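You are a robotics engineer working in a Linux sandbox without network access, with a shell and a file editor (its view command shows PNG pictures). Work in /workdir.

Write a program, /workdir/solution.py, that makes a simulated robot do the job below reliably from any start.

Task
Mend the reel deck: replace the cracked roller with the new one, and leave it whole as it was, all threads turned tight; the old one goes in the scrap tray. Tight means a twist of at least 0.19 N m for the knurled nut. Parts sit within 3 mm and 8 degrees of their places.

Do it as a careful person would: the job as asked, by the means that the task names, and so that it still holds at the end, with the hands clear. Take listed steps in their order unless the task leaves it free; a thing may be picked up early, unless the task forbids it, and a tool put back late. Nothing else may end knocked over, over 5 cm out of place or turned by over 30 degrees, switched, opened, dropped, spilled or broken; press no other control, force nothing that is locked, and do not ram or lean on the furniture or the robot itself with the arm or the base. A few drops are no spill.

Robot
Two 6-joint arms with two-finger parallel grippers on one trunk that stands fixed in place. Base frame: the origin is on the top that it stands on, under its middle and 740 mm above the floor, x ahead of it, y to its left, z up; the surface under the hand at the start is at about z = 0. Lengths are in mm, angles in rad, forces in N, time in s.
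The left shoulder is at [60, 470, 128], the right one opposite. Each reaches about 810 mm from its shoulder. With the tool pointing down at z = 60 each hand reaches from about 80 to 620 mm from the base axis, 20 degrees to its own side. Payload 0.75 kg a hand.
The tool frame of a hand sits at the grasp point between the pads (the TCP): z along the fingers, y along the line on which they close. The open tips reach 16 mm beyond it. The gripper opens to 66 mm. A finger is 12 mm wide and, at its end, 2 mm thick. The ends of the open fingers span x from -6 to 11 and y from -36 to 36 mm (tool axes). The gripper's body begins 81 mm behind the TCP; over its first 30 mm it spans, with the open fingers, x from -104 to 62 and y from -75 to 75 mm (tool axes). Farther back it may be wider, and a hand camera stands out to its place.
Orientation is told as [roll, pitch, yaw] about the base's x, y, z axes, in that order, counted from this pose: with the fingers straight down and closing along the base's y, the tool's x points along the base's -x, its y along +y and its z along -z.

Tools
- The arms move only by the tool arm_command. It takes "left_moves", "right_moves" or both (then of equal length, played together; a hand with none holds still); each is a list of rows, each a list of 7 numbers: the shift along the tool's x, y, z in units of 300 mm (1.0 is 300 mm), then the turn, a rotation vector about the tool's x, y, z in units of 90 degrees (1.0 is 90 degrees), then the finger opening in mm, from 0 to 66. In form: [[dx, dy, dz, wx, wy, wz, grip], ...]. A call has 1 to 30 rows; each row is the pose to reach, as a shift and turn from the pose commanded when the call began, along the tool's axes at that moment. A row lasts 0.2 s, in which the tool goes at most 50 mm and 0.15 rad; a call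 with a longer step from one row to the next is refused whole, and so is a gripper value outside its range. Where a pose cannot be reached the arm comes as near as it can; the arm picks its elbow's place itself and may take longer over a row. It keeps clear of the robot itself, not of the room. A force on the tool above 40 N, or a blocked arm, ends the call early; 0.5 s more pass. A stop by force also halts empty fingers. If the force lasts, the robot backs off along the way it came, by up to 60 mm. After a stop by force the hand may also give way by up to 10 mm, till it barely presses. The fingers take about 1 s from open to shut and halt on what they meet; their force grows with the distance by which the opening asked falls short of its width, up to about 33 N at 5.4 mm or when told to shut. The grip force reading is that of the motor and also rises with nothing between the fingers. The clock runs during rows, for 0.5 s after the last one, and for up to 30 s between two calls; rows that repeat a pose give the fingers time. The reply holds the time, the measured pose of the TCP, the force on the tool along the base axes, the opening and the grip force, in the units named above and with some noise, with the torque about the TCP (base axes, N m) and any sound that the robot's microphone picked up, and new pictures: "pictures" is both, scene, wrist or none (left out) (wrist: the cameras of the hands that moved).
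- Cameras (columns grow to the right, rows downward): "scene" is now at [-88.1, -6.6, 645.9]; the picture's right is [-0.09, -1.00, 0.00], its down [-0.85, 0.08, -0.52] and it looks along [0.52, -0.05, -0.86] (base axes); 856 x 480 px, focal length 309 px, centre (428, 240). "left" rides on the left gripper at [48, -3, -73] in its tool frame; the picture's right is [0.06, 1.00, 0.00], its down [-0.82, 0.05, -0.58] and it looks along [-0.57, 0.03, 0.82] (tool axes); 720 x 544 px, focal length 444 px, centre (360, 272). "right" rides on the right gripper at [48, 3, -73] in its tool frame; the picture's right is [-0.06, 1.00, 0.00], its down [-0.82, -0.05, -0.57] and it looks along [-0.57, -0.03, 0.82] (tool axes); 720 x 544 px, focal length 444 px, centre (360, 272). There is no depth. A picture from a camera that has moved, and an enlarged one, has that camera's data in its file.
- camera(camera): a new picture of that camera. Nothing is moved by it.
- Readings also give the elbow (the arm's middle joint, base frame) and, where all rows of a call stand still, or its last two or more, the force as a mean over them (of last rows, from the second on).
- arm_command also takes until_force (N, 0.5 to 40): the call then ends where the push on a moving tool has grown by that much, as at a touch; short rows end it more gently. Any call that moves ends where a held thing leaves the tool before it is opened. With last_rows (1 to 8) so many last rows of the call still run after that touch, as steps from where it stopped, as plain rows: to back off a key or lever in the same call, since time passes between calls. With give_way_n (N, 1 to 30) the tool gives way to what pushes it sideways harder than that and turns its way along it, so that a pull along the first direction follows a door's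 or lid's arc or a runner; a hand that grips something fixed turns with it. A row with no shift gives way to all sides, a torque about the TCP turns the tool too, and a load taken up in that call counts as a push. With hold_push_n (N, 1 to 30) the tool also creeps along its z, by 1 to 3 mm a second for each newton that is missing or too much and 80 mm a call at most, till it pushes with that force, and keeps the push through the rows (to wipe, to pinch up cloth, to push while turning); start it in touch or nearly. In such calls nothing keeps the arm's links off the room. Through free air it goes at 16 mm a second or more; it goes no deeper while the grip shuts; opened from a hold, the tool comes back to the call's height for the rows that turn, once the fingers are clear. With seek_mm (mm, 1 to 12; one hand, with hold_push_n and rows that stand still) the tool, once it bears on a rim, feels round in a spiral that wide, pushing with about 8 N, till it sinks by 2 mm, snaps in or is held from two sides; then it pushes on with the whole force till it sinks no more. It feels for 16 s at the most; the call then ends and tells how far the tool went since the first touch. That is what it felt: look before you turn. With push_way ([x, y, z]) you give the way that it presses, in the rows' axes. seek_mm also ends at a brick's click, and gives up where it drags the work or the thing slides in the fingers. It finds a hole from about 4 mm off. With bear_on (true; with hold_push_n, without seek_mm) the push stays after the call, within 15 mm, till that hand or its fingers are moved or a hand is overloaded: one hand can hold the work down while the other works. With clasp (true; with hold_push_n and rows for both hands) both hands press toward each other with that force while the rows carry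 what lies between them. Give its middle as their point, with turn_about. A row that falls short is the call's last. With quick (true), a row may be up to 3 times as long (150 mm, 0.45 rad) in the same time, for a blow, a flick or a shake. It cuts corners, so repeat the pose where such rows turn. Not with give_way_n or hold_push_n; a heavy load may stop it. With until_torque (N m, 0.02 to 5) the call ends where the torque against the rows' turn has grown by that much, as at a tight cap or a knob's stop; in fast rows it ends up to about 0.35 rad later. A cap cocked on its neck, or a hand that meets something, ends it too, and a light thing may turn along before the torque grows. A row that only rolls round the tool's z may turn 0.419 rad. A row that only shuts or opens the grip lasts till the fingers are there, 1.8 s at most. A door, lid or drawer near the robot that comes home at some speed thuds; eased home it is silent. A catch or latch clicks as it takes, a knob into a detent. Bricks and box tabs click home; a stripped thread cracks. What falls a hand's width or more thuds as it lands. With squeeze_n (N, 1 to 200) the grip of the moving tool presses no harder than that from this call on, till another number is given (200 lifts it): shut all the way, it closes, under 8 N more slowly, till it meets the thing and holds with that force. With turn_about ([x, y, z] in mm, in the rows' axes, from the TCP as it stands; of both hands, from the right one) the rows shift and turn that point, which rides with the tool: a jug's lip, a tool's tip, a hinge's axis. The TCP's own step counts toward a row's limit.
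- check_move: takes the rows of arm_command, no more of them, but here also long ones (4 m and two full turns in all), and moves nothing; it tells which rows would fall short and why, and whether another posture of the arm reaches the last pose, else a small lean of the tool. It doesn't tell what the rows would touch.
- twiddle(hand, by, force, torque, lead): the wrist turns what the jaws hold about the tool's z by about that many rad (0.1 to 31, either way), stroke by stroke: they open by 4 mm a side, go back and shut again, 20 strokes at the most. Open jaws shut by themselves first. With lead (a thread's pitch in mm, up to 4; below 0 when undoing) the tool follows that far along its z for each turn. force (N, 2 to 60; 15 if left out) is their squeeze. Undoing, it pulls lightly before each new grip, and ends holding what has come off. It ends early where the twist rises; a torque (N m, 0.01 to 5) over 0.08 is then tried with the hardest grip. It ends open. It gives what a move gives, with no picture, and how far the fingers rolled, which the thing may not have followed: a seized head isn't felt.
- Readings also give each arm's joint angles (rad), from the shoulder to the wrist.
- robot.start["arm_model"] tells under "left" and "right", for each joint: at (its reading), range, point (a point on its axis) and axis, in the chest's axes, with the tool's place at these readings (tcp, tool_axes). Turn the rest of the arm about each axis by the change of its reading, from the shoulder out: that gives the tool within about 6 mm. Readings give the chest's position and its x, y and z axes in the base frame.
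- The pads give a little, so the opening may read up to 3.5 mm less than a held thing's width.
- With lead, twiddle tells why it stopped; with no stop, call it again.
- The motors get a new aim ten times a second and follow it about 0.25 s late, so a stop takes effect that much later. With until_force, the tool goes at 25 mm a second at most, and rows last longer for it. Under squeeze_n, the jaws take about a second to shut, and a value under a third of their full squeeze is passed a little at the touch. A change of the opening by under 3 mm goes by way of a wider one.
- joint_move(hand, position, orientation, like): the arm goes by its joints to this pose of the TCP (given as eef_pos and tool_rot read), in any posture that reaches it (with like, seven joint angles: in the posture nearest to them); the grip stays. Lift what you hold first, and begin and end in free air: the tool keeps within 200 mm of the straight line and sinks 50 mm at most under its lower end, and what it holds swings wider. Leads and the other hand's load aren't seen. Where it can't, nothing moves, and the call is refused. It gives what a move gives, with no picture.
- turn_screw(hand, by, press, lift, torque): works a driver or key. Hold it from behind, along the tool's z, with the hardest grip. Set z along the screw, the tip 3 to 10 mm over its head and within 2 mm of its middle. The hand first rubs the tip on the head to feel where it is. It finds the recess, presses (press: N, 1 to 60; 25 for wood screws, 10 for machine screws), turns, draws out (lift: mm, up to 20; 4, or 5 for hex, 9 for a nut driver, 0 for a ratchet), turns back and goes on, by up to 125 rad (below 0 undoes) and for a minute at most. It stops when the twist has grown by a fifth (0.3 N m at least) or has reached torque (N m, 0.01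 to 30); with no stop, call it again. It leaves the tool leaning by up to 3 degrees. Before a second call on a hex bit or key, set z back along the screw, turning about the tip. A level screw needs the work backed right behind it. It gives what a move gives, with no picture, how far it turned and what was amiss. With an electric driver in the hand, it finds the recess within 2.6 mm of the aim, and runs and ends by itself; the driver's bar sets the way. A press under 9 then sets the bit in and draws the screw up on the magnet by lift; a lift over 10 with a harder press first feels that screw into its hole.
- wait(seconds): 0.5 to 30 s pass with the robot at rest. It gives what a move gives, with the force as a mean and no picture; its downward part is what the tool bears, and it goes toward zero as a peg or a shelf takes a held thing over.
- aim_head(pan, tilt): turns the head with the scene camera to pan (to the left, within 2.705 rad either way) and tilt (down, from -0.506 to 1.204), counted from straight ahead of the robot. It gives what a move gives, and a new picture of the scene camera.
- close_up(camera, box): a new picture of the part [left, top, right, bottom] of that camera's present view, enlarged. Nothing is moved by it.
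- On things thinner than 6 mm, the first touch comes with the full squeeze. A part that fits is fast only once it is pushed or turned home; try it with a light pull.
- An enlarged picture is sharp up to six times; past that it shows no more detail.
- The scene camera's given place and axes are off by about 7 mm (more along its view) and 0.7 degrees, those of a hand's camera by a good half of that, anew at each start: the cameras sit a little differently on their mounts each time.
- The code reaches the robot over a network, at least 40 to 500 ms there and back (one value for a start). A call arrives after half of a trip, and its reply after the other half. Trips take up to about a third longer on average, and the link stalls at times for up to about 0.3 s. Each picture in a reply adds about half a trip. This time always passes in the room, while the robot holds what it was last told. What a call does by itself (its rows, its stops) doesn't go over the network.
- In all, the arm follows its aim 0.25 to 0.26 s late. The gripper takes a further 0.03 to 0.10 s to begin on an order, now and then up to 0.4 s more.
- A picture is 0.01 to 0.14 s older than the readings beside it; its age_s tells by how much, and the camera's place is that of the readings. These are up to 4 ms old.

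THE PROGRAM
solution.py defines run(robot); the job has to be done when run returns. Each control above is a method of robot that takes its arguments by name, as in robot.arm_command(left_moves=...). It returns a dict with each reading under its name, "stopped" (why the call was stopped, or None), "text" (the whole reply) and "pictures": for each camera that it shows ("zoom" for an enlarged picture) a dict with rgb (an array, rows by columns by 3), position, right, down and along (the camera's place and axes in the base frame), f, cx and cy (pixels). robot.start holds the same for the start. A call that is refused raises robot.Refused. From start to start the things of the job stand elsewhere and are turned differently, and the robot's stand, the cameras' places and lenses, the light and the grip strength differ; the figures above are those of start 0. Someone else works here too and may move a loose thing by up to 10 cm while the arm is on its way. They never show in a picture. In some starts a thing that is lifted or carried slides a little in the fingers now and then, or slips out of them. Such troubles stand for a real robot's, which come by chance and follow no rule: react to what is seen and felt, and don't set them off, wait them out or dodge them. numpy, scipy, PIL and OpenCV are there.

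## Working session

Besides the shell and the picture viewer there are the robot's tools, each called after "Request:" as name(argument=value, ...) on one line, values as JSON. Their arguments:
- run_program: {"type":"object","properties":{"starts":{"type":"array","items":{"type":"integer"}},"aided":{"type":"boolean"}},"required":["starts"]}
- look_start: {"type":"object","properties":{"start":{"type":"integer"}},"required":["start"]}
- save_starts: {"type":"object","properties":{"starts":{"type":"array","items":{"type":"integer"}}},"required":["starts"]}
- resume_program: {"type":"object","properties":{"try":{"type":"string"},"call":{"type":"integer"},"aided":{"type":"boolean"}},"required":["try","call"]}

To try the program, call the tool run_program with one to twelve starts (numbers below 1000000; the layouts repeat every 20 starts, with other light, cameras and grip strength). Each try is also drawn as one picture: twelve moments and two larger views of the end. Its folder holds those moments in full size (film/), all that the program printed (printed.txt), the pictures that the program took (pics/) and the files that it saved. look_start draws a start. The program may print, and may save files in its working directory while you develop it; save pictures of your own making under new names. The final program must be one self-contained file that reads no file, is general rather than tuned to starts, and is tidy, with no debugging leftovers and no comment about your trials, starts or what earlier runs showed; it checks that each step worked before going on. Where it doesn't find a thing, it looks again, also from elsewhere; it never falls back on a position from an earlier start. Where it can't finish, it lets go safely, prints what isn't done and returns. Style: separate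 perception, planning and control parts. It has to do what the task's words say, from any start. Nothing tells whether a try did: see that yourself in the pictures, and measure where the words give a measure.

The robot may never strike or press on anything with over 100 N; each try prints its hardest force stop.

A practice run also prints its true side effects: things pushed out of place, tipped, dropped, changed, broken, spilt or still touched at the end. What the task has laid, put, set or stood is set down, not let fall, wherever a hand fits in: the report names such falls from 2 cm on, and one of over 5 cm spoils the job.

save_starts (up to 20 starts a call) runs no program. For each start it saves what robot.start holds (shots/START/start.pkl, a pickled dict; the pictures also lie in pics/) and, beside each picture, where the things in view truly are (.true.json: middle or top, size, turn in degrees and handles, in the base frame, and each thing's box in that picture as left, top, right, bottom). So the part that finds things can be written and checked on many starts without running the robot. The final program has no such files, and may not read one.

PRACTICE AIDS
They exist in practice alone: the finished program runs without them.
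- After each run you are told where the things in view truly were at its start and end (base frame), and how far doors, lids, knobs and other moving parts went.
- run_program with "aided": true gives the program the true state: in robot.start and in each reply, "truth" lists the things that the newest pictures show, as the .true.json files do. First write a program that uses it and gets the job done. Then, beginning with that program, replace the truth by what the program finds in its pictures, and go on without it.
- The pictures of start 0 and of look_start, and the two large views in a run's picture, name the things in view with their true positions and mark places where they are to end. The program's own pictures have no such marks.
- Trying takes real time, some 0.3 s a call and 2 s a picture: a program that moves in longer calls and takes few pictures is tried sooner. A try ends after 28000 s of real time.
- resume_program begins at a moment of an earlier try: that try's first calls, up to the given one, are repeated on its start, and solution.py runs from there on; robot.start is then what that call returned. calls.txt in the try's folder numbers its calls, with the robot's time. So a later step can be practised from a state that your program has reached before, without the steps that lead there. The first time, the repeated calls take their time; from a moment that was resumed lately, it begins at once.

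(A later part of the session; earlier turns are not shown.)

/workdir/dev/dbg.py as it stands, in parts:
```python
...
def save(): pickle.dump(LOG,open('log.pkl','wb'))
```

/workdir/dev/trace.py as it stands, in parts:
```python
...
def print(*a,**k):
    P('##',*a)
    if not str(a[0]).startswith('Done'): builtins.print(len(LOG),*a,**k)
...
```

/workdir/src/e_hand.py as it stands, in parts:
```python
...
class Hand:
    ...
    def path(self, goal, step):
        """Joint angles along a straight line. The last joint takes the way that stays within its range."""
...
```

Request:
run_program(starts=[1036,1037,1038,1039,1040,1041,1042,1043,1044,1045,1046,1047], aided=false)

```text
start 1036: the program ran to its end; ended at 1029 s after 599 calls; force stops 0; side effects: none; picture: runs/048_start1036/film.png
truly, at the start (base frame, mm): new roller middle [329.0, -190.0, 20.0], turned 99.0 degrees; head cover middle [278.0, 20.0, 94.0], turned -90.0 degrees; knurled nut middle [278.0, 95.0, 104.0], turned -90.0 degrees; knurled nut middle [278.0, -55.0, 104.0], turned -90.0 degrees; scrap tray inside top [271.0, 365.0, 4.0], turned -63.0 degrees; portable reel deck middle [320.0, 20.0, 52.0], turned -90.0 degrees; scrap tray middle [271.0, 365.0, 15.0], turned -63.0 degrees; spares board middle [320.0, -292.0, 6.0], turned -86.0 degrees; reel deck leaflet middle [617.0, -89.0, 133.0], turned -89.0 degrees
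truly, at the end (base frame, mm): head cover middle [278.0, 19.0, 93.0], turned -90.0 degrees; knurled nut middle [278.0, 95.0, 104.0], turned -32.0 degrees; knurled nut middle [278.0, -55.0, 104.0], turned 89.0 degrees; cracked roller middle [271.0, 373.0, 13.0], turned -80.0 degrees; scrap tray inside top [271.0, 365.0, 4.0], turned -63.0 degrees; scrap tray middle [271.0, 365.0, 15.0], turned -63.0 degrees; spares board middle [320.0, -292.0, 6.0], turned -86.0 degrees; film viewer plug middle [147.0, -635.0, 215.0], turned 90.0 degrees; film viewer cord middle [164.0, -702.0, 134.0]; portable reel deck middle [320.0, 20.0, 52.0], turned -90.0 degrees; reel deck leaflet middle [617.0, -89.0, 133.0], turned -89.0 degrees
Done: find the things.
Done: take off the left nut.
Done: take off the right nut.
Done: take off the cover.
Done: stand the nuts up.
Done: put the cracked roller in the scrap tray.
Done: fit the new roller.
Done: fit the cover.
Done: fit and tighten the right nut.
Done: fit and tighten the left nut.
Done: bring the hands clear.

start 1037: the program ran to its end; ended at 944 s after 609 calls; force stops 0; side effects: none; picture: runs/048_start1037/film.png
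truly, at the start (base frame, mm): new roller middle [323.0, -333.0, 20.0], turned -12.0 degrees; head cover middle [328.0, -30.0, 94.0], turned -90.0 degrees; knurled nut middle [328.0, 45.0, 104.0], turned -90.0 degrees; knurled nut middle [328.0, -105.0, 104.0], turned -90.0 degrees; scrap tray inside top [322.0, 318.0, 4.0], turned -59.0 degrees; portable reel deck middle [370.0, -30.0, 52.0], turned -90.0 degrees; scrap tray middle [322.0, 318.0, 15.0], turned -59.0 degrees; spares board middle [373.0, -340.0, 6.0], turned -85.0 degrees; reel deck leaflet middle [664.0, 52.0, 133.0], turned -94.0 degrees
truly, at the end (base frame, mm): head cover middle [329.0, -30.0, 93.0], turned -90.0 degrees; knurled nut middle [328.0, 45.0, 104.0], turned -28.0 degrees; knurled nut middle [328.0, -105.0, 104.0], turned 157.0 degrees; cracked roller middle [326.0, 324.0, 13.0], turned -91.0 degrees; scrap tray inside top [323.0, 317.0, 4.0], turned -59.0 degrees; scrap tray middle [323.0, 317.0, 15.0], turned -59.0 degrees; spares board middle [373.0, -340.0, 6.0], turned -85.0 degrees; portable reel deck middle [370.0, -30.0, 52.0], turned -90.0 degrees; film viewer cord middle [214.0, -752.0, 134.0]
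Done: find the things.
Done: take off the left nut.
Done: take off the right nut.
Done: take off the cover.
Done: stand the nuts up.
Done: put the cracked roller in the scrap tray.
Done: fit the new roller.
Done: fit the cover.
Done: fit and tighten the right nut.
Done: fit and tighten the left nut.
Done: bring the hands clear.

start 1038: the program ran to its end; ended at 1017 s after 689 calls; force stops 0; side effects: none; picture: runs/048_start1038/film.png
truly, at the start (base frame, mm): new roller middle [229.0, -231.0, 20.0], turned 1.0 degrees; head cover middle [328.0, -30.0, 94.0], turned -90.0 degrees; knurled nut middle [328.0, 45.0, 104.0], turned -90.0 degrees; knurled nut middle [328.0, -105.0, 104.0], turned -90.0 degrees; scrap tray inside top [407.0, 300.0, 4.0], turned -85.0 degrees; portable reel deck middle [370.0, -30.0, 52.0], turned -90.0 degrees; scrap tray middle [407.0, 300.0, 15.0], turned -85.0 degrees; spares board middle [338.0, -349.0, 6.0], turned -79.0 degrees; reel deck leaflet middle [659.0, 7.0, 133.0], turned -91.0 degrees
truly, at the end (base frame, mm): head cover middle [329.0, -31.0, 93.0], turned -90.0 degrees; knurled nut middle [328.0, 45.0, 104.0], turned -43.0 degrees; knurled nut middle [328.0, -105.0, 104.0], turned 147.0 degrees; cracked roller middle [410.0, 304.0, 13.0], turned 88.0 degrees; scrap tray inside top [408.0, 299.0, 4.0], turned -85.0 degrees; spares board middle [338.0, -349.0, 6.0], turned -79.0 degrees; scrap tray middle [408.0, 299.0, 15.0], turned -85.0 degrees; portable reel deck middle [370.0, -30.0, 52.0], turned -90.0 degrees
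Done: find the things.
Done: take off the left nut.
Done: take off the right nut.
Done: take off the cover.
Done: stand the nuts up.
the cracked roller is not where it was seen; trying again
Done: put the cracked roller in the scrap tray.
Done: fit the new roller.
Done: fit the cover.
Done: fit and tighten the right nut.
Done: fit and tighten the left nut.
Done: bring the hands clear.

start 1039: the program ran to its end; ended at 993 s after 698 calls; force stops 0; side effects: none; picture: runs/048_start1039/film.png
truly, at the start (base frame, mm): new roller middle [281.0, -373.0, 20.0], turned -95.0 degrees; head cover middle [328.0, -30.0, 94.0], turned -90.0 degrees; knurled nut middle [328.0, 45.0, 104.0], turned -90.0 degrees; knurled nut middle [328.0, -105.0, 104.0], turned -90.0 degrees; scrap tray inside top [405.0, 296.0, 4.0], turned -60.0 degrees; portable reel deck middle [370.0, -30.0, 52.0], turned -90.0 degrees; scrap tray middle [405.0, 296.0, 15.0], turned -60.0 degrees; spares board middle [354.0, -379.0, 6.0], turned -77.0 degrees; reel deck leaflet middle [642.0, 33.0, 133.0], turned -85.0 degrees
truly, at the end (base frame, mm): head cover middle [328.0, -30.0, 93.0], turned -90.0 degrees; knurled nut middle [328.0, 45.0, 104.0], turned -150.0 degrees; knurled nut middle [328.0, -105.0, 104.0], turned 157.0 degrees; cracked roller middle [405.0, 298.0, 13.0], turned -56.0 degrees; scrap tray inside top [405.0, 296.0, 4.0], turned -60.0 degrees; spares board middle [354.0, -379.0, 6.0], turned -77.0 degrees; scrap tray middle [405.0, 296.0, 15.0], turned -60.0 degrees; film viewer plug middle [197.0, -685.0, 215.0], turned 90.0 degrees; portable reel deck middle [370.0, -30.0, 52.0], turned -90.0 degrees; film viewer cord middle [214.0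, -752.0, 134.0]; film viewer take-up reel middle [312.0, -779.0, 260.0], turned to 0.0 degrees (shut 0.0, open 360.0)
truly, parts that move: film viewer take-up reel turns from 0 (shut) to 360 (open) degrees: 0 at the start, 0 to 0 on the way, 0 at the end
Done: find the things.
Done: take off the left nut.
Done: take off the right nut.
Done: take off the cover.
Done: stand the nuts up.
Done: put the cracked roller in the scrap tray.
the new roller is not where it was seen; trying again
Done: fit the new roller.
Done: fit the cover.
Done: fit and tighten the right nut.
Done: fit and tighten the left nut.
Done: bring the hands clear.

start 1040: the program ran to its end; ended at 1023 s after 703 calls; force stops 0; side effects: none; picture: runs/048_start1040/film.png
truly, at the start (base frame, mm): new roller middle [395.0, -323.0, 20.0], turned -61.0 degrees; head cover middle [328.0, -30.0, 94.0], turned -90.0 degrees; knurled nut middle [328.0, 45.0, 104.0], turned -90.0 degrees; knurled nut middle [328.0, -105.0, 104.0], turned -90.0 degrees; scrap tray inside top [321.0, 264.0, 4.0], turned -70.0 degrees; portable reel deck middle [370.0, -30.0, 52.0], turned -90.0 degrees; scrap tray middle [321.0, 264.0, 15.0], turned -70.0 degrees; spares board middle [370.0, -383.0, 6.0], turned -96.0 degrees; reel deck leaflet middle [655.0, -11.0, 133.0], turned -91.0 degrees
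truly, at the end (base frame, mm): head cover middle [329.0, -30.0, 93.0], turned -90.0 degrees; knurled nut middle [328.0, 45.0, 104.0], turned -29.0 degrees; knurled nut middle [328.0, -105.0, 104.0], turned 161.0 degrees; cracked roller middle [324.0, 270.0, 13.0], turned -57.0 degrees; scrap tray inside top [320.0, 264.0, 4.0], turned -70.0 degrees; spares board middle [370.0, -383.0, 6.0], turned -96.0 degrees; scrap tray middle [320.0, 264.0, 15.0], turned -70.0 degrees; film viewer plug middle [197.0, -685.0, 215.0], turned 90.0 degrees; portable reel deck middle [370.0, -30.0, 52.0], turned -90.0 degrees; film viewer cord middle [214.0, -752.0, 134.0]; film viewer take-up reel middle [312.0, -779.0, 260.0], turned to 0.0 degrees (shut 0.0, open 360.0)
truly, parts that move: film viewer take-up reel turns from 0 (shut) to 360 (open) degrees: 0 at the start, 0 to 0 on the way, 0 at the end
Done: find the things.
Done: take off the left nut.
Done: take off the right nut.
Done: take off the cover.
Done: stand the nuts up.
Done: put the cracked roller in the scrap tray.
Done: fit the new roller.
the cover is not where it was seen; trying again
the cover slipped out of the fingers; trying again
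Done: fit the cover.
Done: fit and tighten the right nut.
Done: fit and tighten the left nut.
Done: bring the hands clear.

start 1041: the program ran to its end; ended at 1096 s after 685 calls; force stops 0; side effects: none; picture: runs/048_start1041/film.png
truly, at the start (base frame, mm): new roller middle [362.0, -173.0, 20.0], turned -120.0 degrees; head cover middle [328.0, 20.0, 94.0], turned -90.0 degrees; knurled nut middle [328.0, 95.0, 104.0], turned -90.0 degrees; knurled nut middle [328.0, -55.0, 104.0], turned -90.0 degrees; scrap tray inside top [405.0, 362.0, 4.0], turned -100.0 degrees; portable reel deck middle [370.0, 20.0, 52.0], turned -90.0 degrees; spares board middle [359.0, -292.0, 6.0], turned -82.0 degrees; scrap tray middle [405.0, 362.0, 15.0], turned -100.0 degrees; reel deck leaflet middle [645.0, 98.0, 133.0], turned -88.0 degrees
truly, at the end (base frame, mm): head cover middle [329.0, 19.0, 93.0], turned -90.0 degrees; knurled nut middle [328.0, 95.0, 104.0], turned -30.0 degrees; knurled nut middle [328.0, -55.0, 104.0], turned -18.0 degrees; cracked roller middle [406.0, 365.0, 13.0], turned -78.0 degrees; scrap tray inside top [405.0, 362.0, 4.0], turned -100.0 degrees; spares board middle [359.0, -292.0, 6.0], turned -82.0 degrees; scrap tray middle [405.0, 362.0, 15.0], turned -100.0 degrees; film viewer plug middle [197.0, -635.0, 215.0], turned 90.0 degrees; film viewer cord middle [214.0, -702.0, 134.0]; film viewer take-up reel middle [312.0, -729.0, 260.0], turned to 0.0 degrees (shut 0.0, open 360.0); portable reel deck middle [370.0, 20.0, 52.0], turned -90.0 degrees
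truly, parts that move: film viewer take-up reel turns from 0 (shut) to 360 (open) degrees: 0 at the start, 0 to 0 on the way, 0 at the end
Done: find the things.
Done: take off the left nut.
Done: take off the right nut.
Done: take off the cover.
Done: stand the nuts up.
Done: put the cracked roller in the scrap tray.
Done: fit the new roller.
the cover is not where it was seen; trying again
Done: fit the cover.
Done: fit and tighten the right nut.
Done: fit and tighten the left nut.
Done: bring the hands clear.

start 1042: the program ran to its end; ended at 1066 s after 670 calls; force stops 0; side effects: none; picture: runs/048_start1042/film.png
truly, at the start (base frame, mm): new roller middle [327.0, -354.0, 20.0], turned 65.0 degrees; head cover middle [328.0, -30.0, 94.0], turned -90.0 degrees; knurled nut middle [328.0, 45.0, 104.0], turned -90.0 degrees; knurled nut middle [328.0, -105.0, 104.0], turned -90.0 degrees; scrap tray inside top [461.0, 312.0, 4.0], turned -80.0 degrees; portable reel deck middle [370.0, -30.0, 52.0], turned -90.0 degrees; spares board middle [360.0, -335.0, 6.0], turned -95.0 degrees; scrap tray middle [461.0, 312.0, 15.0], turned -80.0 degrees; reel deck leaflet middle [677.0, -19.0, 133.0], turned -88.0 degrees
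truly, at the end (base frame, mm): head cover middle [328.0, -30.0, 93.0], turned -90.0 degrees; knurled nut middle [328.0, 45.0, 104.0], turned 151.0 degrees; knurled nut middle [328.0, -105.0, 104.0], turned 158.0 degrees; cracked roller middle [467.0, 320.0, 13.0], turned -125.0 degrees; scrap tray inside top [461.0, 312.0, 4.0], turned -80.0 degrees; spares board middle [360.0, -335.0, 6.0], turned -95.0 degrees; scrap tray middle [461.0, 312.0, 15.0], turned -80.0 degrees; film viewer plug middle [197.0, -685.0, 215.0], turned 90.0 degrees; portable reel deck middle [370.0, -30.0, 52.0], turned -90.0 degrees; film viewer cord middle [214.0, -752.0, 134.0]; film viewer take-up reel middle [312.0, -779.0, 260.0], turned to 0.0 degrees (shut 0.0, open 360.0)
truly, parts that move: film viewer take-up reel turns from 0 (shut) to 360 (open) degrees: 0 at the start, 0 to 0 on the way, 0 at the end
Done: find the things.
Done: take off the left nut.
Done: take off the right nut.
Done: take off the cover.
Done: stand the nuts up.
the cracked roller is not where it was seen; trying again
Done: put the cracked roller in the scrap tray.
Done: fit the new roller.
the cover slipped out of the fingers; trying again
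Done: fit the cover.
Done: fit and tighten the right nut.
Done: fit and tighten the left nut.
Done: bring the hands clear.

start 1043: the program ran to its end; ended at 1062 s after 690 calls; force stops 0; side effects: none; picture: runs/048_start1043/film.png
truly, at the start (base frame, mm): new roller middle [231.0, -276.0, 20.0], turned -26.0 degrees; head cover middle [328.0, 20.0, 94.0], turned -90.0 degrees; knurled nut middle [328.0, 95.0, 104.0], turned -90.0 degrees; knurled nut middle [328.0, -55.0, 104.0], turned -90.0 degrees; scrap tray inside top [437.0, 302.0, 4.0], turned -76.0 degrees; portable reel deck middle [370.0, 20.0, 52.0], turned -90.0 degrees; spares board middle [328.0, -284.0, 6.0], turned -86.0 degrees; scrap tray middle [437.0, 302.0, 15.0], turned -76.0 degrees; reel deck leaflet middle [662.0, -12.0, 133.0], turned -95.0 degrees
truly, at the end (base frame, mm): head cover middle [329.0, 19.0, 93.0], turned -90.0 degrees; knurled nut middle [328.0, 95.0, 104.0], turned -27.0 degrees; knurled nut middle [328.0, -55.0, 104.0], turned 146.0 degrees; cracked roller middle [446.0, 309.0, 13.0], turned -80.0 degrees; scrap tray inside top [439.0, 302.0, 4.0], turned -76.0 degrees; spares board middle [328.0, -284.0, 6.0], turned -86.0 degrees; scrap tray middle [439.0, 302.0, 15.0], turned -76.0 degrees; film viewer plug middle [197.0, -635.0, 215.0], turned 90.0 degrees; film viewer cord middle [214.0, -702.0, 134.0]; film viewer take-up reel middle [312.0, -729.0, 260.0], turned to 0.0 degrees (shut 0.0, open 360.0); portable reel deck middle [370.0, 20.0, 52.0], turned -90.0 degrees
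truly, parts that move: film viewer take-up reel turns from 0 (shut) to 360 (open) degrees: 0 at the start, 0 to 0 on the way, 0 at the end
Done: find the things.
Done: take off the left nut.
Done: take off the right nut.
Done: take off the cover.
Done: stand the nuts up.
Done: put the cracked roller in the scrap tray.
Done: fit the new roller.
Done: fit the cover.
Done: fit and tighten the right nut.
Done: fit and tighten the left nut.
Done: bring the hands clear.

start 1044: the program ran to its end; ended at 1063 s after 655 calls; force stops 0; side effects: none; picture: runs/048_start1044/film.png
truly, at the start (base frame, mm): new roller middle [381.0, -307.0, 20.0], turned -8.0 degrees; head cover middle [328.0, 20.0, 94.0], turned -90.0 degrees; knurled nut middle [328.0, 95.0, 104.0], turned -90.0 degrees; knurled nut middle [328.0, -55.0, 104.0], turned -90.0 degrees; scrap tray inside top [326.0, 343.0, 4.0], turned -120.0 degrees; portable reel deck middle [370.0, 20.0, 52.0], turned -90.0 degrees; scrap tray middle [326.0, 343.0, 15.0], turned -120.0 degrees; spares board middle [376.0, -325.0, 6.0], turned -90.0 degrees; reel deck leaflet middle [656.0, -52.0, 133.0], turned -88.0 degrees
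truly, at the end (base frame, mm): head cover middle [327.0, 20.0, 93.0], turned -90.0 degrees; knurled nut middle [328.0, 95.0, 104.0], turned -56.0 degrees; knurled nut middle [328.0, -55.0, 104.0], turned 151.0 degrees; cracked roller middle [329.0, 344.0, 13.0], turned -80.0 degrees; scrap tray inside top [328.0, 343.0, 4.0], turned -120.0 degrees; scrap tray middle [328.0, 343.0, 15.0], turned -120.0 degrees; spares board middle [376.0, -325.0, 6.0], turned -90.0 degrees; film viewer plug middle [197.0, -635.0, 215.0], turned 90.0 degrees; film viewer cord middle [214.0, -702.0, 134.0]; film viewer take-up reel middle [312.0, -729.0, 260.0], turned to 0.0 degrees (shut 0.0, open 360.0); portable reel deck middle [370.0, 20.0, 52.0], turned -90.0 degrees
truly, parts that move: film viewer take-up reel turns from 0 (shut) to 360 (open) degrees: 0 at the start, 0 to 0 on the way, 0 at the end
Done: find the things.
Done: take off the left nut.
Done: take off the right nut.
Done: take off the cover.
Done: stand the nuts up.
Done: put the cracked roller in the scrap tray.
Done: fit the new roller.
Done: fit the cover.
Done: fit and tighten the right nut.
Done: fit and tighten the left nut.
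Done: bring the hands clear.

start 1045: the program ran to its end; ended at 876 s after 609 calls; force stops 0; side effects: none; picture: runs/048_start1045/film.png
truly, at the start (base frame, mm): new roller middle [227.0, -334.0, 20.0], turned -54.0 degrees; head cover middle [278.0, 20.0, 94.0], turned -90.0 degrees; knurled nut middle [278.0, 95.0, 104.0], turned -90.0 degrees; knurled nut middle [278.0, -55.0, 104.0], turned -90.0 degrees; scrap tray inside top [349.0, 305.0, 4.0], turned -85.0 degrees; portable reel deck middle [320.0, 20.0, 52.0], turned -90.0 degrees; scrap tray middle [349.0, 305.0, 15.0], turned -85.0 degrees; reel deck leaflet middle [600.0, 144.0, 133.0], turned -86.0 degrees; spares board middle [296.0, -310.0, 6.0], turned -95.0 degrees
truly, at the end (base frame, mm): head cover middle [278.0, 20.0, 93.0], turned -90.0 degrees; knurled nut middle [278.0, 95.0, 104.0], turned 148.0 degrees; knurled nut middle [278.0, -55.0, 104.0], turned -155.0 degrees; cracked roller middle [352.0, 311.0, 13.0], turned -80.0 degrees; scrap tray inside top [349.0, 305.0, 4.0], turned -85.0 degrees; spares board middle [296.0, -310.0, 6.0], turned -95.0 degrees; scrap tray middle [349.0, 305.0, 15.0], turned -85.0 degrees; film viewer plug middle [147.0, -635.0, 215.0], turned 90.0 degrees; film viewer take-up reel middle [262.0, -729.0, 260.0], turned to 0.0 degrees (shut 0.0, open 360.0); film viewer cord middle [164.0, -702.0, 134.0]; portable reel deck middle [320.0, 20.0, 52.0], turned -90.0 degrees; reel deck leaflet middle [600.0, 144.0, 133.0], turned -86.0 degrees
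truly, parts that move: film viewer take-up reel turns from 0 (shut) to 360 (open) degrees: 0 at the start, 0 to 0 on the way, 0 at the end
Done: find the things.
Done: take off the left nut.
Done: take off the right nut.
Done: take off the cover.
Done: stand the nuts up.
Done: put the cracked roller in the scrap tray.
Done: fit the new roller.
Done: fit the cover.
Done: fit and tighten the right nut.
Done: fit and tighten the left nut.
Done: bring the hands clear.

start 1046: the program ran to its end; ended at 974 s after 648 calls; force stops 0; side effects: none; picture: runs/048_start1046/film.png
truly, at the start (base frame, mm): new roller middle [214.0, -251.0, 20.0], turned -140.0 degrees; head cover middle [278.0, 20.0, 94.0], turned -90.0 degrees; knurled nut middle [278.0, 95.0, 104.0], turned -90.0 degrees; knurled nut middle [278.0, -55.0, 104.0], turned -90.0 degrees; scrap tray inside top [415.0, 337.0, 4.0], turned -84.0 degrees; portable reel deck middle [320.0, 20.0, 52.0], turned -90.0 degrees; spares board middle [316.0, -291.0, 6.0], turned -86.0 degrees; scrap tray middle [415.0, 337.0, 15.0], turned -84.0 degrees; reel deck leaflet middle [595.0, -11.0, 133.0], turned -89.0 degrees
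truly, at the end (base frame, mm): head cover middle [279.0, 19.0, 93.0], turned -90.0 degrees; knurled nut middle [278.0, 95.0, 104.0], turned -39.0 degrees; knurled nut middle [278.0, -55.0, 104.0], turned 96.0 degrees; cracked roller middle [414.0, 339.0, 13.0], turned -79.0 degrees; scrap tray inside top [414.0, 333.0, 4.0], turned -84.0 degrees; spares board middle [316.0, -291.0, 6.0], turned -86.0 degrees; scrap tray middle [414.0, 333.0, 15.0], turned -84.0 degrees; film viewer plug middle [147.0, -635.0, 215.0], turned 90.0 degrees; film viewer cord middle [164.0, -702.0, 134.0]; portable reel deck middle [320.0, 20.0, 52.0], turned -90.0 degrees
Done: find the things.
Done: take off the left nut.
Done: take off the right nut.
Done: take off the cover.
Done: stand the nuts up.
Done: put the cracked roller in the scrap tray.
Done: fit the new roller.
Done: fit the cover.
Done: fit and tighten the right nut.
Done: fit and tighten the left nut.
Done: bring the hands clear.

start 1047: the program ran to its end; ended at 1042 s after 688 calls; force stops 0; side effects: none; picture: runs/048_start1047/film.png
truly, at the start (base frame, mm): new roller middle [282.0, -271.0, 20.0], turned 141.0 degrees; head cover middle [328.0, -30.0, 94.0], turned -90.0 degrees; knurled nut middle [328.0, 45.0, 104.0], turned -90.0 degrees; knurled nut middle [328.0, -105.0, 104.0], turned -90.0 degrees; scrap tray inside top [332.0, 245.0, 4.0], turned -76.0 degrees; portable reel deck middle [370.0, -30.0, 52.0], turned -90.0 degrees; scrap tray middle [332.0, 245.0, 15.0], turned -76.0 degrees; spares board middle [369.0, -362.0, 6.0], turned -87.0 degrees; reel deck leaflet middle [672.0, 60.0, 133.0], turned -93.0 degrees
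truly, at the end (base frame, mm): head cover middle [327.0, -30.0, 93.0], turned -90.0 degrees; knurled nut middle [328.0, 45.0, 104.0], turned -26.0 degrees; knurled nut middle [328.0, -105.0, 104.0], turned 154.0 degrees; cracked roller middle [334.0, 249.0, 13.0], turned -58.0 degrees; scrap tray inside top [332.0, 245.0, 4.0], turned -76.0 degrees; spares board middle [369.0, -362.0, 6.0], turned -87.0 degrees; scrap tray middle [332.0, 245.0, 15.0], turned -76.0 degrees; film viewer plug middle [197.0, -685.0, 215.0], turned 90.0 degrees; portable reel deck middle [370.0, -30.0, 52.0], turned -90.0 degrees; film viewer cord middle [214.0, -752.0, 134.0]; film viewer take-up reel middle [312.0, -779.0, 260.0], turned to 0.0 degrees (shut 0.0, open 360.0)
truly, parts that move: film viewer take-up reel turns from 0 (shut) to 360 (open) degrees: 0 at the start, 0 to 0 on the way, 0 at the end
Done: find the things.
Done: take off the left nut.
Done: take off the right nut.
Done: take off the cover.
Done: stand the nuts up.
Done: put the cracked roller in the scrap tray.
Done: fit the new roller.
Done: fit the cover.
Done: fit and tighten the right nut.
the left nut slipped out of the fingers; trying again
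Done: fit and tighten the left nut.
Done: bring the hands clear.
```

```bash
cd /workdir && cmp solution.py backup/final_048.py && echo same && wc -l solution.py && ls runs | grep 048 && ls runs/048_start1040
```

```text
same
1775 solution.py
048_start1036
048_start1037
048_start1038
048_start1039
048_start1040
048_start1041
048_start1042
048_start1043
048_start1044
048_start1045
048_start1046
048_start1047
calls.txt
film
film.png
pics
printed.txt
solution.py
```

View /workdir/runs/048_start1040/film.png

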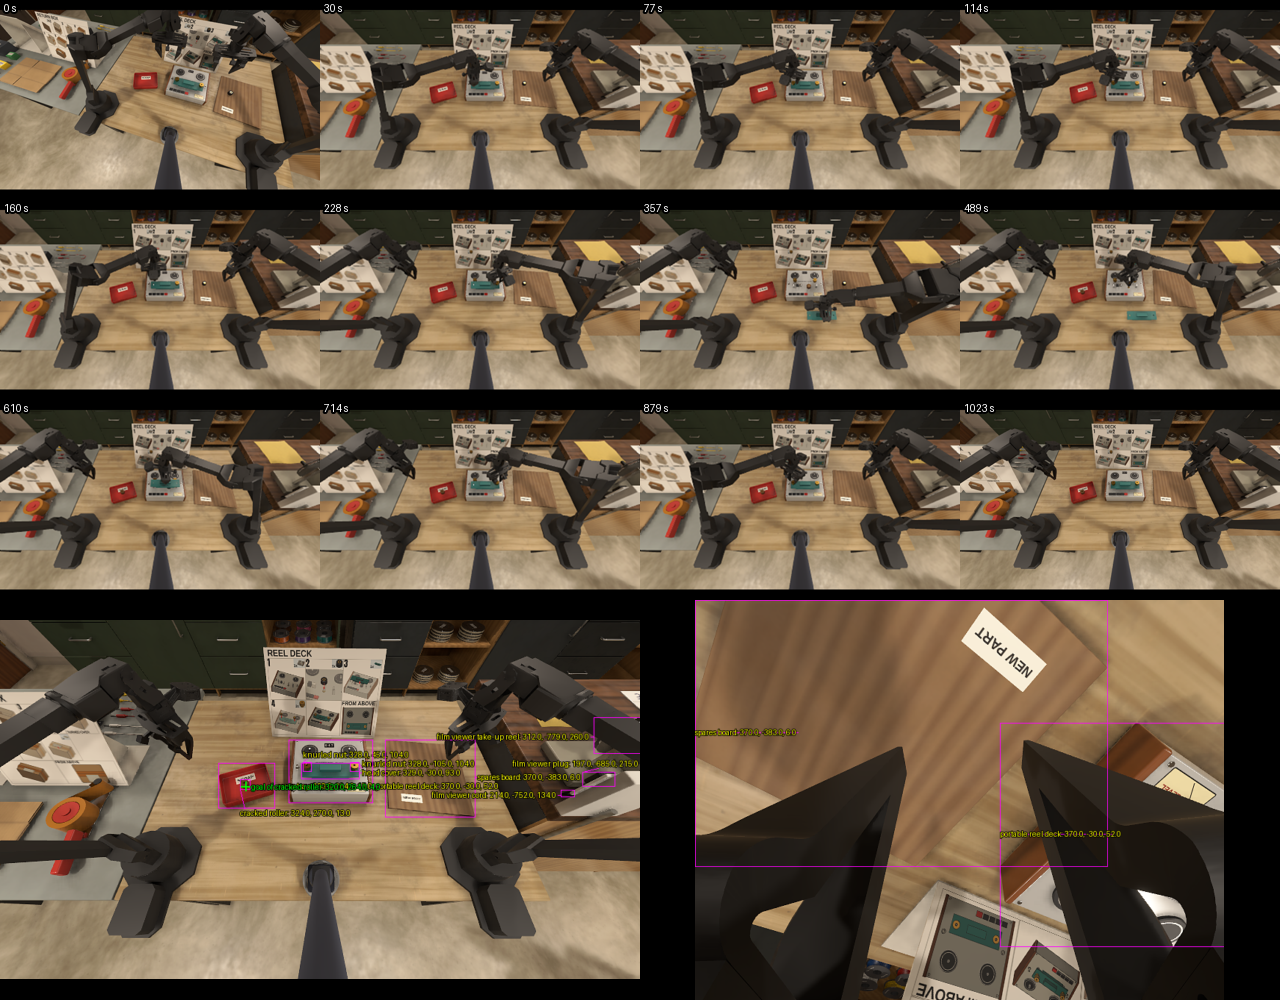

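```bash
cd /workdir && for s in 1038 1040 1042 1047; do echo "== $s"; cat runs/048_start$s/printed.txt | head -60; done; ls runs/048_start1040/film; ls runs/048_start1040/pics | head -100 | tr '\n' ' '
```

```text
== 1038
Done: find the things.
Done: take off the left nut.
Done: take off the right nut.
Done: take off the cover.
Done: stand the nuts up.
the cracked roller is not where it was seen; trying again
Done: put the cracked roller in the scrap tray.
Done: fit the new roller.
Done: fit the cover.
Done: fit and tighten the right nut.
Done: fit and tighten the left nut.
Done: bring the hands clear.
== 1040
Done: find the things.
Done: take off the left nut.
Done: take off the right nut.
Done: take off the cover.
Done: stand the nuts up.
Done: put the cracked roller in the scrap tray.
Done: fit the new roller.
the cover is not where it was seen; trying again
the cover slipped out of the fingers; trying again
Done: fit the cover.
Done: fit and tighten the right nut.
Done: fit and tighten the left nut.
Done: bring the hands clear.
== 1042
Done: find the things.
Done: take off the left nut.
Done: take off the right nut.
Done: take off the cover.
Done: stand the nuts up.
the cracked roller is not where it was seen; trying again
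Done: put the cracked roller in the scrap tray.
Done: fit the new roller.
the cover slipped out of the fingers; trying again
Done: fit the cover.
Done: fit and tighten the right nut.
Done: fit and tighten the left nut.
Done: bring the hands clear.
== 1047
Done: find the things.
Done: take off the left nut.
Done: take off the right nut.
Done: take off the cover.
Done: stand the nuts up.
Done: put the cracked roller in the scrap tray.
Done: fit the new roller.
Done: fit the cover.
Done: fit and tighten the right nut.
the left nut slipped out of the fingers; trying again
Done: fit and tighten the left nut.
Done: bring the hands clear.
00_0s.png
01_30s.png
02_77s.png
03_114s.png
04_160s.png
05_228s.png
06_357s.png
07_489s.png
08_610s.png
09_714s.png
10_879s.png
11_1023s.png
000_left.json 000_left.png 000_right.json 000_right.png 000_scene.json 000_scene.png 001_scene.json 001_scene.png 010_zoom.json 010_zoom.png 011_zoom.json 011_zoom.png 012_zoom.json 012_zoom.png 013_zoom.json 013_zoom.png 014_zoom.json 014_zoom.png 019_left.json 019_left.png 022_left.json 022_left.png 025_left.json 025_left.png 107_left.json 107_left.png 110_left.json 110_left.png 112_left.json 112_left.png 122_left.json 122_left.png 123_zoom.json 123_zoom.png 127_left.json 127_left.png 132_left.json 132_left.png 141_right.json 141_right.png 145_right.json 145_right.png 148_right.json 148_right.png 216_right.json 216_right.png 218_right.json 218_right.png 222_right.json 222_right.png 227_right.json 227_right.png 228_zoom.json 228_zoom.png 231_right.json 231_right.png 236_right.json 236_right.png 241_right.json 241_right.png 244_right.json 244_right.png 251_right.json 251_right.png 252_zoom.json 252_zoom.png 253_zoom.json 253_zoom.png 263_right.json 263_right.png 269_right.json 269_right.png 274_right.json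 274_right.png 276_right.json 276_right.png 288_right.json 288_right.png 289_zoom.json 289_zoom.png 298_right.json 298_right.png 304_right.json 304_right.png 313_left.json 313_left.png 315_left.json 315_left.png 321_left.json 321_left.png 330_zoom.json 330_zoom.png 332_left.json 332_left.png 338_left.json 338_left.png 339_zoom.json 339_zoom.png 344_right.json 344_right.png 
```

```bash
cd /workdir && grep -n "def " solution.py | sed -n 1,200p | tail -70; echo; sed -n '/def fit_roller/,/^    def /p' solution.py | head -90
```

```text
1107:    def middle(self):
1110:    def is_held_well(self):
1113:    def blocks(self):
1122:    def __init__(self, robot):
1132:    def holder(self, part):
1135:    def on_deck(self, point, yaw=0.0):
1138:    def sits_at(self, part, point, across=2.0, height=2.0):
1144:    def is_under_cover(self, part):
1148:    def others(self, part):
1151:    def supports(self, part):
1162:    def blocks(self, but):
1168:    def rest(self, hand, x=280.0):
1173:    def use(self, side):
1178:    def nearer_side(self, place):
1181:    def calibrate(self, hand):
1192:    def aim_head(self):
1197:    def overview(self, points=((40, -520, 0), (40, 520, 0), (560, 0, 0))):
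1205:    def overviews(self):
1212:    def find_deck(self, view):
1232:    def find_tray(self, view):
1238:    def survey(self):
1244:    def take_bearings(self, hand, view):
1256:    def watch_cover(self, guess):
1269:    def gauge_cover(self):
1274:    def look(self, hand):
1293:    def find_bearings(self, hand):
1299:    def is_taken(self, part, point):
1304:    def is_possible(self, part, place):
1312:    def masked(self, view, part, place):
1322:    def sight(self, hand, part, span, fallen=False):
1331:    def hover(self, hand, part):
1343:    def close_views(self, around):
1352:    def candidates(self, part, view):
1363:    def search(self, part):
1374:    def find(self, part):
1385:    def __init__(self, robot):
1390:    def tool_for(self, part, place):
1393:    def grasps_for(self, hand, part, ways):
1396:    def open_for(self, hand, part):
1400:    def pick(self, hand, part):
1433:    def let_go(self, hand):
1439:    def take(self, hand, part):
1460:    def carry(self, hand, part, place):
1470:    def set_down(self, hand, part, place):
1484:    def free_place(self, hand, part, taker):
1501:    def put_aside(self, hand, part, taker):
1511:    def goes_down(self, hand, part, place, limit):
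1521:    def insert(self, hand, part, seat, entry):
1541:    def on_stud(self, side):
1544:    def over_nut(self, hand, wrist, above=0.0):
1552:    def nut_height(self, hand):
1560:    def stroke(self, hand, swing, squeeze=22, **options):
1575:    def approach_nut(self, hand):
1582:    def remove_nut(self, side):
1605:    def clear_away(self, hand, part):
1616:    def gather_nuts(self):
1620:    def remove_cover(self):
1623:    def tray_has_moved(self):
1629:    def scrap_roller(self):
1645:    def is_scrapped(self):
1649:    def fit_part(self, side, part, seat, entry):
1658:    def fit_roller(self):
1661:    def fit_cover(self):
1664:    def fit_nut(self, side):
1678:    def tighten(self, hand):
1693:    def withdraw(self):
1704:    def persist(self, step, *arguments, tries=6):
1719:    def begin(self):
1730:    def finish(self):
1734:    def empty_hands(self):

    def fit_roller(self):
        self.fit_part("right", self.new, PIN, PIN_TOP)

    def fit_cover(self):
```

```bash
cd /workdir && sed -n 340,440p runs/048_start1040/calls.txt | cut -c1-150; ls runs/048_start1040/pics/*.png | xargs -n1 basename | tr '\n' ' '
```

```text
340 507.9 s arm_command
341 508.0 s camera
342 519.1 s arm_command
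343 520.5 s arm_command
344 522.3 s arm_command
345 522.4 s camera
346 526.0 s arm_command
347 528.8 s arm_command
348 528.9 s close_up
349 529.1 s close_up
350 532.6 s arm_command
351 534.2 s arm_command
352 534.3 s camera
353 539.0 s arm_command
354 539.1 s camera
355 544.5 s arm_command
356 544.5 s camera
357 546.0 s arm_command
358 547.0 s arm_command
359 548.4 s arm_command
360 550.8 s arm_command
361 550.9 s camera
362 552.7 s arm_command
363 554.3 s arm_command
364 555.7 s arm_command
365 556.9 s arm_command
366 558.1 s arm_command
367 560.4 s arm_command
368 561.8 s arm_command
369 562.6 s joint_move
370 564.0 s arm_command
371 567.2 s arm_command
372 568.2 s arm_command
373 568.3 s close_up
374 568.5 s close_up
375 573.1 s arm_command
376 574.7 s arm_command
377 574.8 s camera
378 579.8 s arm_command
379 580.8 s arm_command
380 580.9 s camera
381 586.0 s arm_command
382 586.1 s camera
383 587.6 s arm_command
384 588.6 s arm_command
385 590.0 s arm_command
386 592.6 s arm_command
387 592.7 s camera
388 595.0 s arm_command
389 599.9 s arm_command
390 600.9 s arm_command
391 601.9 s arm_command
392 602.0 s camera
393 602.2 s close_up
394 603.6 s arm_command
395 604.6 s arm_command
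396 604.8 s camera
397 605.0 s close_up
398 606.4 s arm_command
399 607.4 s arm_command
400 608.4 s arm_command
401 609.5 s arm_command
402 610.5 s arm_command
403 610.5 s camera
404 610.7 s close_up
405 613.2 s arm_command
406 613.3 s camera
407 613.4 s close_up
408 615.5 s arm_command
409 616.5 s arm_command
410 618.5 s arm_command
411 618.6 s camera
412 620.3 s arm_command
413 623.0 s arm_command
414 624.0 s arm_command
415 624.1 s camera
416 631.7 s arm_command
417 633.7 s arm_command
418 635.1 s arm_command
419 635.2 s camera
420 636.6 s arm_command
421 637.6 s arm_command
422 638.6 s arm_command
423 640.0 s arm_command
424 641.4 s arm_command
425 643.8 s arm_command
426 643.9 s camera
427 645.6 s arm_command
428 647.4 s arm_command
429 648.4 s arm_command
430 648.5 s camera
431 649.6 s arm_command
432 650.6 s arm_command
433 650.8 s camera
434 651.9 s arm_command
435 652.9 s arm_command
436 653.9 s arm_command
437 654.9 s arm_command
438 655.9 s arm_command
439 656.9 s arm_command
440 657.9 s arm_command
000_left.png 000_right.png 000_scene.png 001_scene.png 010_zoom.png 011_zoom.png 012_zoom.png 013_zoom.png 014_zoom.png 019_left.png 022_left.png 025_left.png 107_left.png 110_left.png 112_left.png 122_left.png 123_zoom.png 127_left.png 132_left.png 141_right.png 145_right.png 148_right.png 216_right.png 218_right.png 222_right.png 227_right.png 228_zoom.png 231_right.png 236_right.png 241_right.png 244_right.png 251_right.png 252_zoom.png 253_zoom.png 263_right.png 269_right.png 274_right.png 276_right.png 288_right.png 289_zoom.png 298_right.png 304_right.png 313_left.png 315_left.png 321_left.png 330_zoom.png 332_left.png 338_left.png 339_zoom.png 344_right.png 347_right.png 356_right.png 369_right.png 371_right.png 373_right.png 375_right.png 377_right.png 381_right.png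 386_right.png 391_right.png 394_zoom.png 395_zoom.png 398_right.png 400_right.png 402_right.png 408_right.png 420_zoom.png 421_zoom.png 424_right.png 428_right.png 430_right.png 435_right.png 440_right.png 441_zoom.png 444_right.png 445_zoom.png 452_right.png 453_zoom.png 455_right.png 456_zoom.png 460_right.png 464_right.png 468_right.png 476_right.png 480_right.png 483_right.png 492_right.png 494_right.png 498_right.png 500_right.png 505_right.png 534_right.png 574_right.png 609_left.png 613_left.png 624_left.png 628_left.png 631_left.png 641_left.png 645_left.png 647_left.png 649_left.png 653_left.png 655_left.png 662_left.png 686_left.png 729_left.png 761_zoom.png 
```

```bash
cd /workdir && grep -n "^PIN\|^PIN_TOP\|^STUD" solution.py; sed -n 1649,1662p solution.py; cat runs/048_start1040/pics/440_right.json; echo; cat runs/048_start1040/pics/394_zoom.json; echo; ls runs/048_start1040/pics | grep -c true; ls /workdir
```

```text
484:STUDS = {"left": np.array([-42.0, 75.0, 93.0]), "right": np.array([-42.0, -75.0, 93.0])}
486:STUD_TOP, PITCH, THREAD = 104.0, 1.0, 6.0
489:PIN, PIN_TOP = np.array([-42.0, -25.0, 66.0]), 85.0
730:PINCH_DEPTH = 12.0
    def fit_part(self, side, part, seat, entry):
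        for _ in range(4):
            if self.sits_at(part, seat, height=3.0):
                return
            self.take(self.hands[side], part)
            yaw = viewing_yaw(side) if part.shape.is_round else 0.0
            self.insert(self.use(side), part, self.on_deck(seat, yaw), entry - seat[2])
        raise Trouble(f"the {part.name} does not sit in its place")

    def fit_roller(self):
        self.fit_part("right", self.new, PIN, PIN_TOP)

    def fit_cover(self):
        self.fit_part(self.nearer_side(self.deck), self.cover, COVER_SEAT, STUD_TOP - 10)
{"position": [319.1, -74.3, 215.4], "right": [-0.9943, 0.1062, 0.0102], "down": [0.0918, 0.8028, 0.5892], "along": [0.0544, 0.5867, -0.808], "f": 444.5, "cx": 360.0, "cy": 272.0, "age_s": 0.116}
{"position": [-90.4, 0.0, 643.3], "right": [0.0, -1.0, 0.0], "down": [-0.8741, 0.0, -0.4857], "along": [0.4857, 0.0, -0.8741], "f": 485.3, "cx": 428.8, "cy": 237.5, "age_s": 0.117}
0
backup
dev
pics
runs
shots
solution.py
src
start0
view
y4.pkl
```

```bash
cd /workdir && cat > dev/last_sheet.py <<'E'
import glob, json, os, sys, numpy as np
from PIL import Image, ImageDraw
d='runs/048_start1040/pics'
fs=[f for f in sorted(glob.glob(d+'/*.png')) if 344<=int(os.path.basename(f)[:3])<=445]
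W,H=300,227
S=Image.new('RGB',(W*5,H*((len(fs)+4)//5)))
for i,f in enumerate(fs):
    im=Image.open(f).convert('RGB').resize((W,H)); ImageDraw.Draw(im).text((4,4),os.path.basename(f),fill=(255,255,0))
    S.paste(im,(W*(i%5),H*(i//5)))
S.save('view/last_sheet.png')
E
python3 dev/last_sheet.py
```

```text
(no output)
```

View /workdir/view/last_sheet.png

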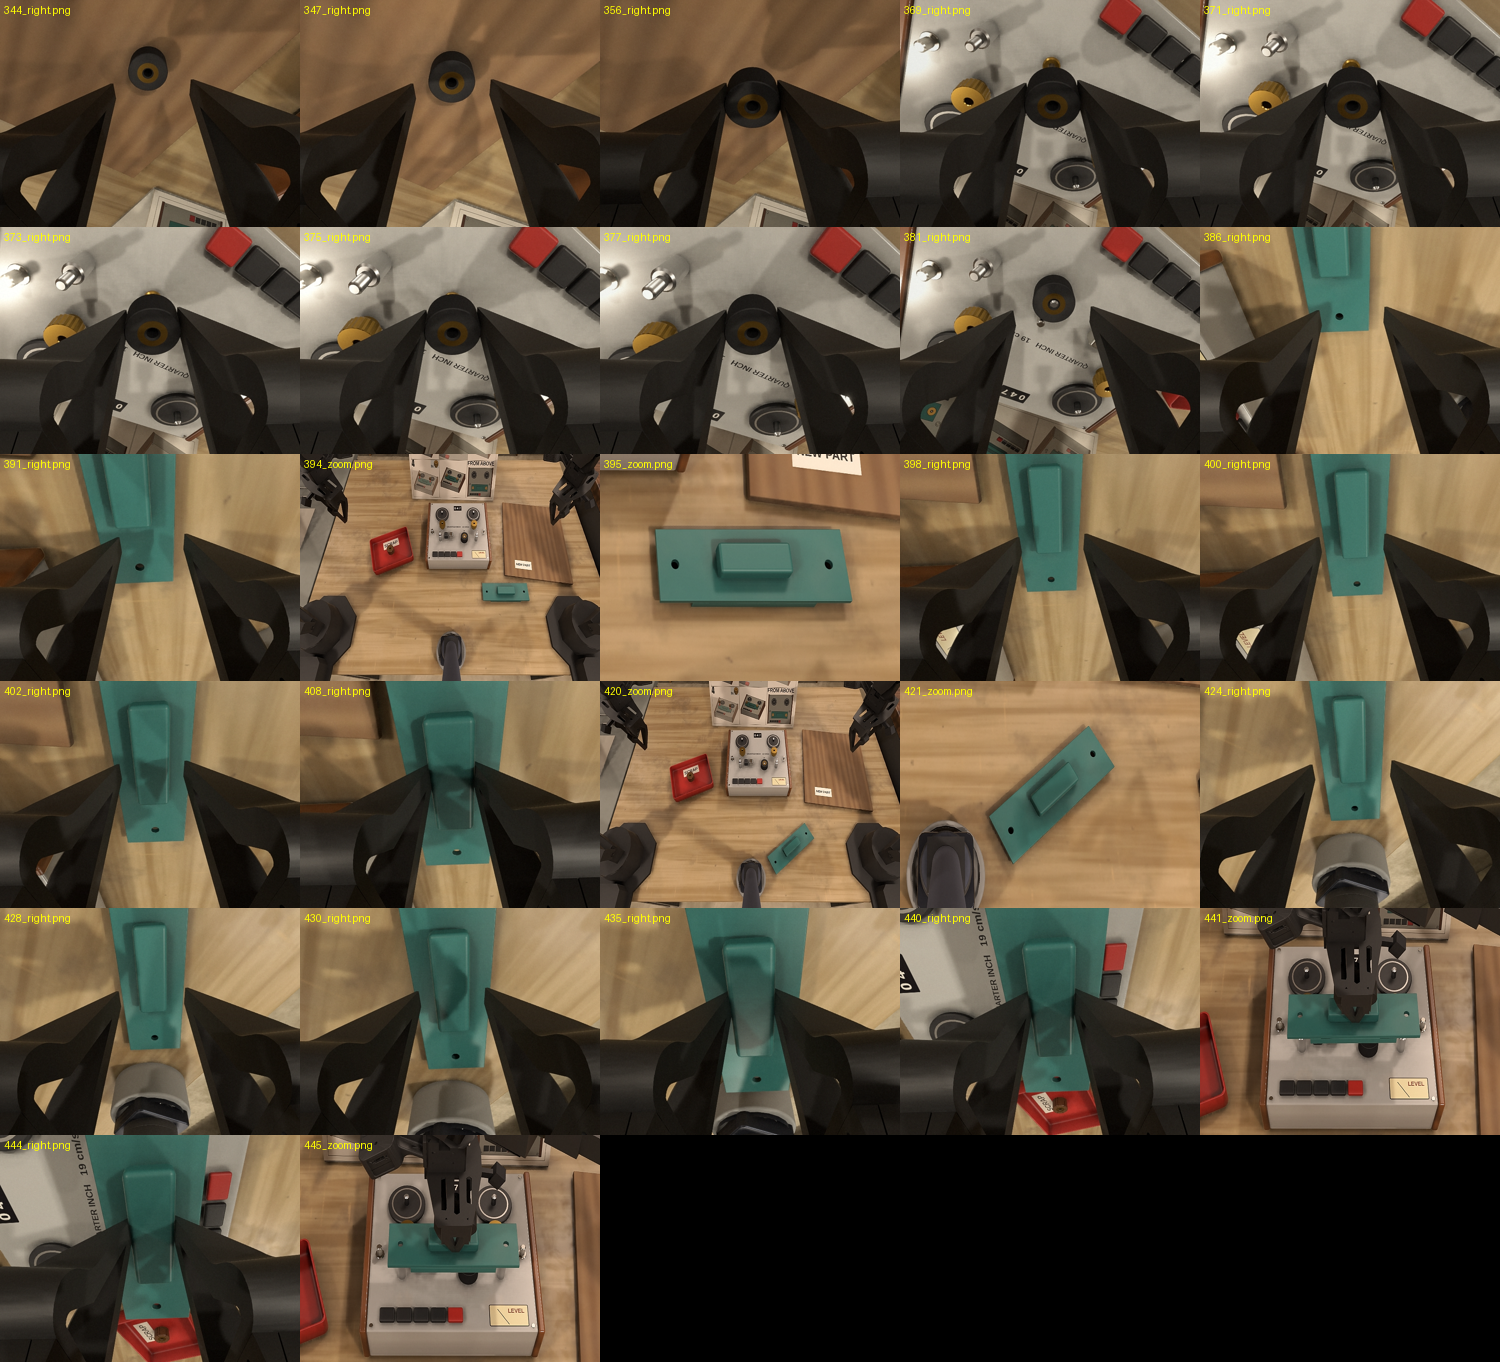

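```bash
cd /workdir && cat > dev/last_sheet2.py <<'E'
import glob, json, os, numpy as np, cv2
from PIL import Image, ImageDraw
W,H=400,302
S=Image.new('RGB',(W*4,H*3))
for k,s in enumerate(range(1036,1048)):
    fs=[f for f in sorted(glob.glob(f'runs/048_start{s}/pics/*.png'),key=lambda f:int(os.path.basename(f).split('_')[0])) if f.endswith(('right.png','left.png'))]
    rows=[]
    for f in fs:
        a=np.array(Image.open(f).convert('RGB')); h=cv2.cvtColor(a,cv2.COLOR_RGB2HSV)
        teal=((h[...,0]>70)&(h[...,0]<100)&(h[...,1]>70)&(h[...,2]>40)).mean()
        grey=((h[...,1]<60)&(h[...,2]>110)).mean()
        rows.append((f,teal,grey))
    best=None
    for i,(f,t,g) in enumerate(rows[:-1]):
        run=[r for r in rows[max(0,i-3):i+1] if r[1]<0.01 and r[2]>0.15 and r[0].endswith('right.png')]
        if len(run)==4 and any(r[1]>0.02 for r in rows[i+1:i+3]) and not (rows[i+1][1]<0.01 and rows[i+1][2]>0.15):
            if i>len(rows)*0.35: best=f; break
    print(s,best)
    if best:
        im=Image.open(best).convert('RGB').resize((W,H)); ImageDraw.Draw(im).text((4,4),f'{s} '+os.path.basename(best),fill=(255,255,0))
        S.paste(im,(W*(k%4),H*(k//4)))
S.save('view/last_sheet2.png')
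E
python3 dev/last_sheet2.py
```

```text
1036 runs/048_start1036/pics/330_right.png
1037 runs/048_start1037/pics/342_right.png
1038 runs/048_start1038/pics/396_right.png
1039 None
1040 runs/048_start1040/pics/381_right.png
1041 runs/048_start1041/pics/386_right.png
1042 runs/048_start1042/pics/402_right.png
1043 runs/048_start1043/pics/384_right.png
1044 runs/048_start1044/pics/350_right.png
1045 runs/048_start1045/pics/327_right.png
1046 runs/048_start1046/pics/349_right.png
1047 runs/048_start1047/pics/363_right.png
```

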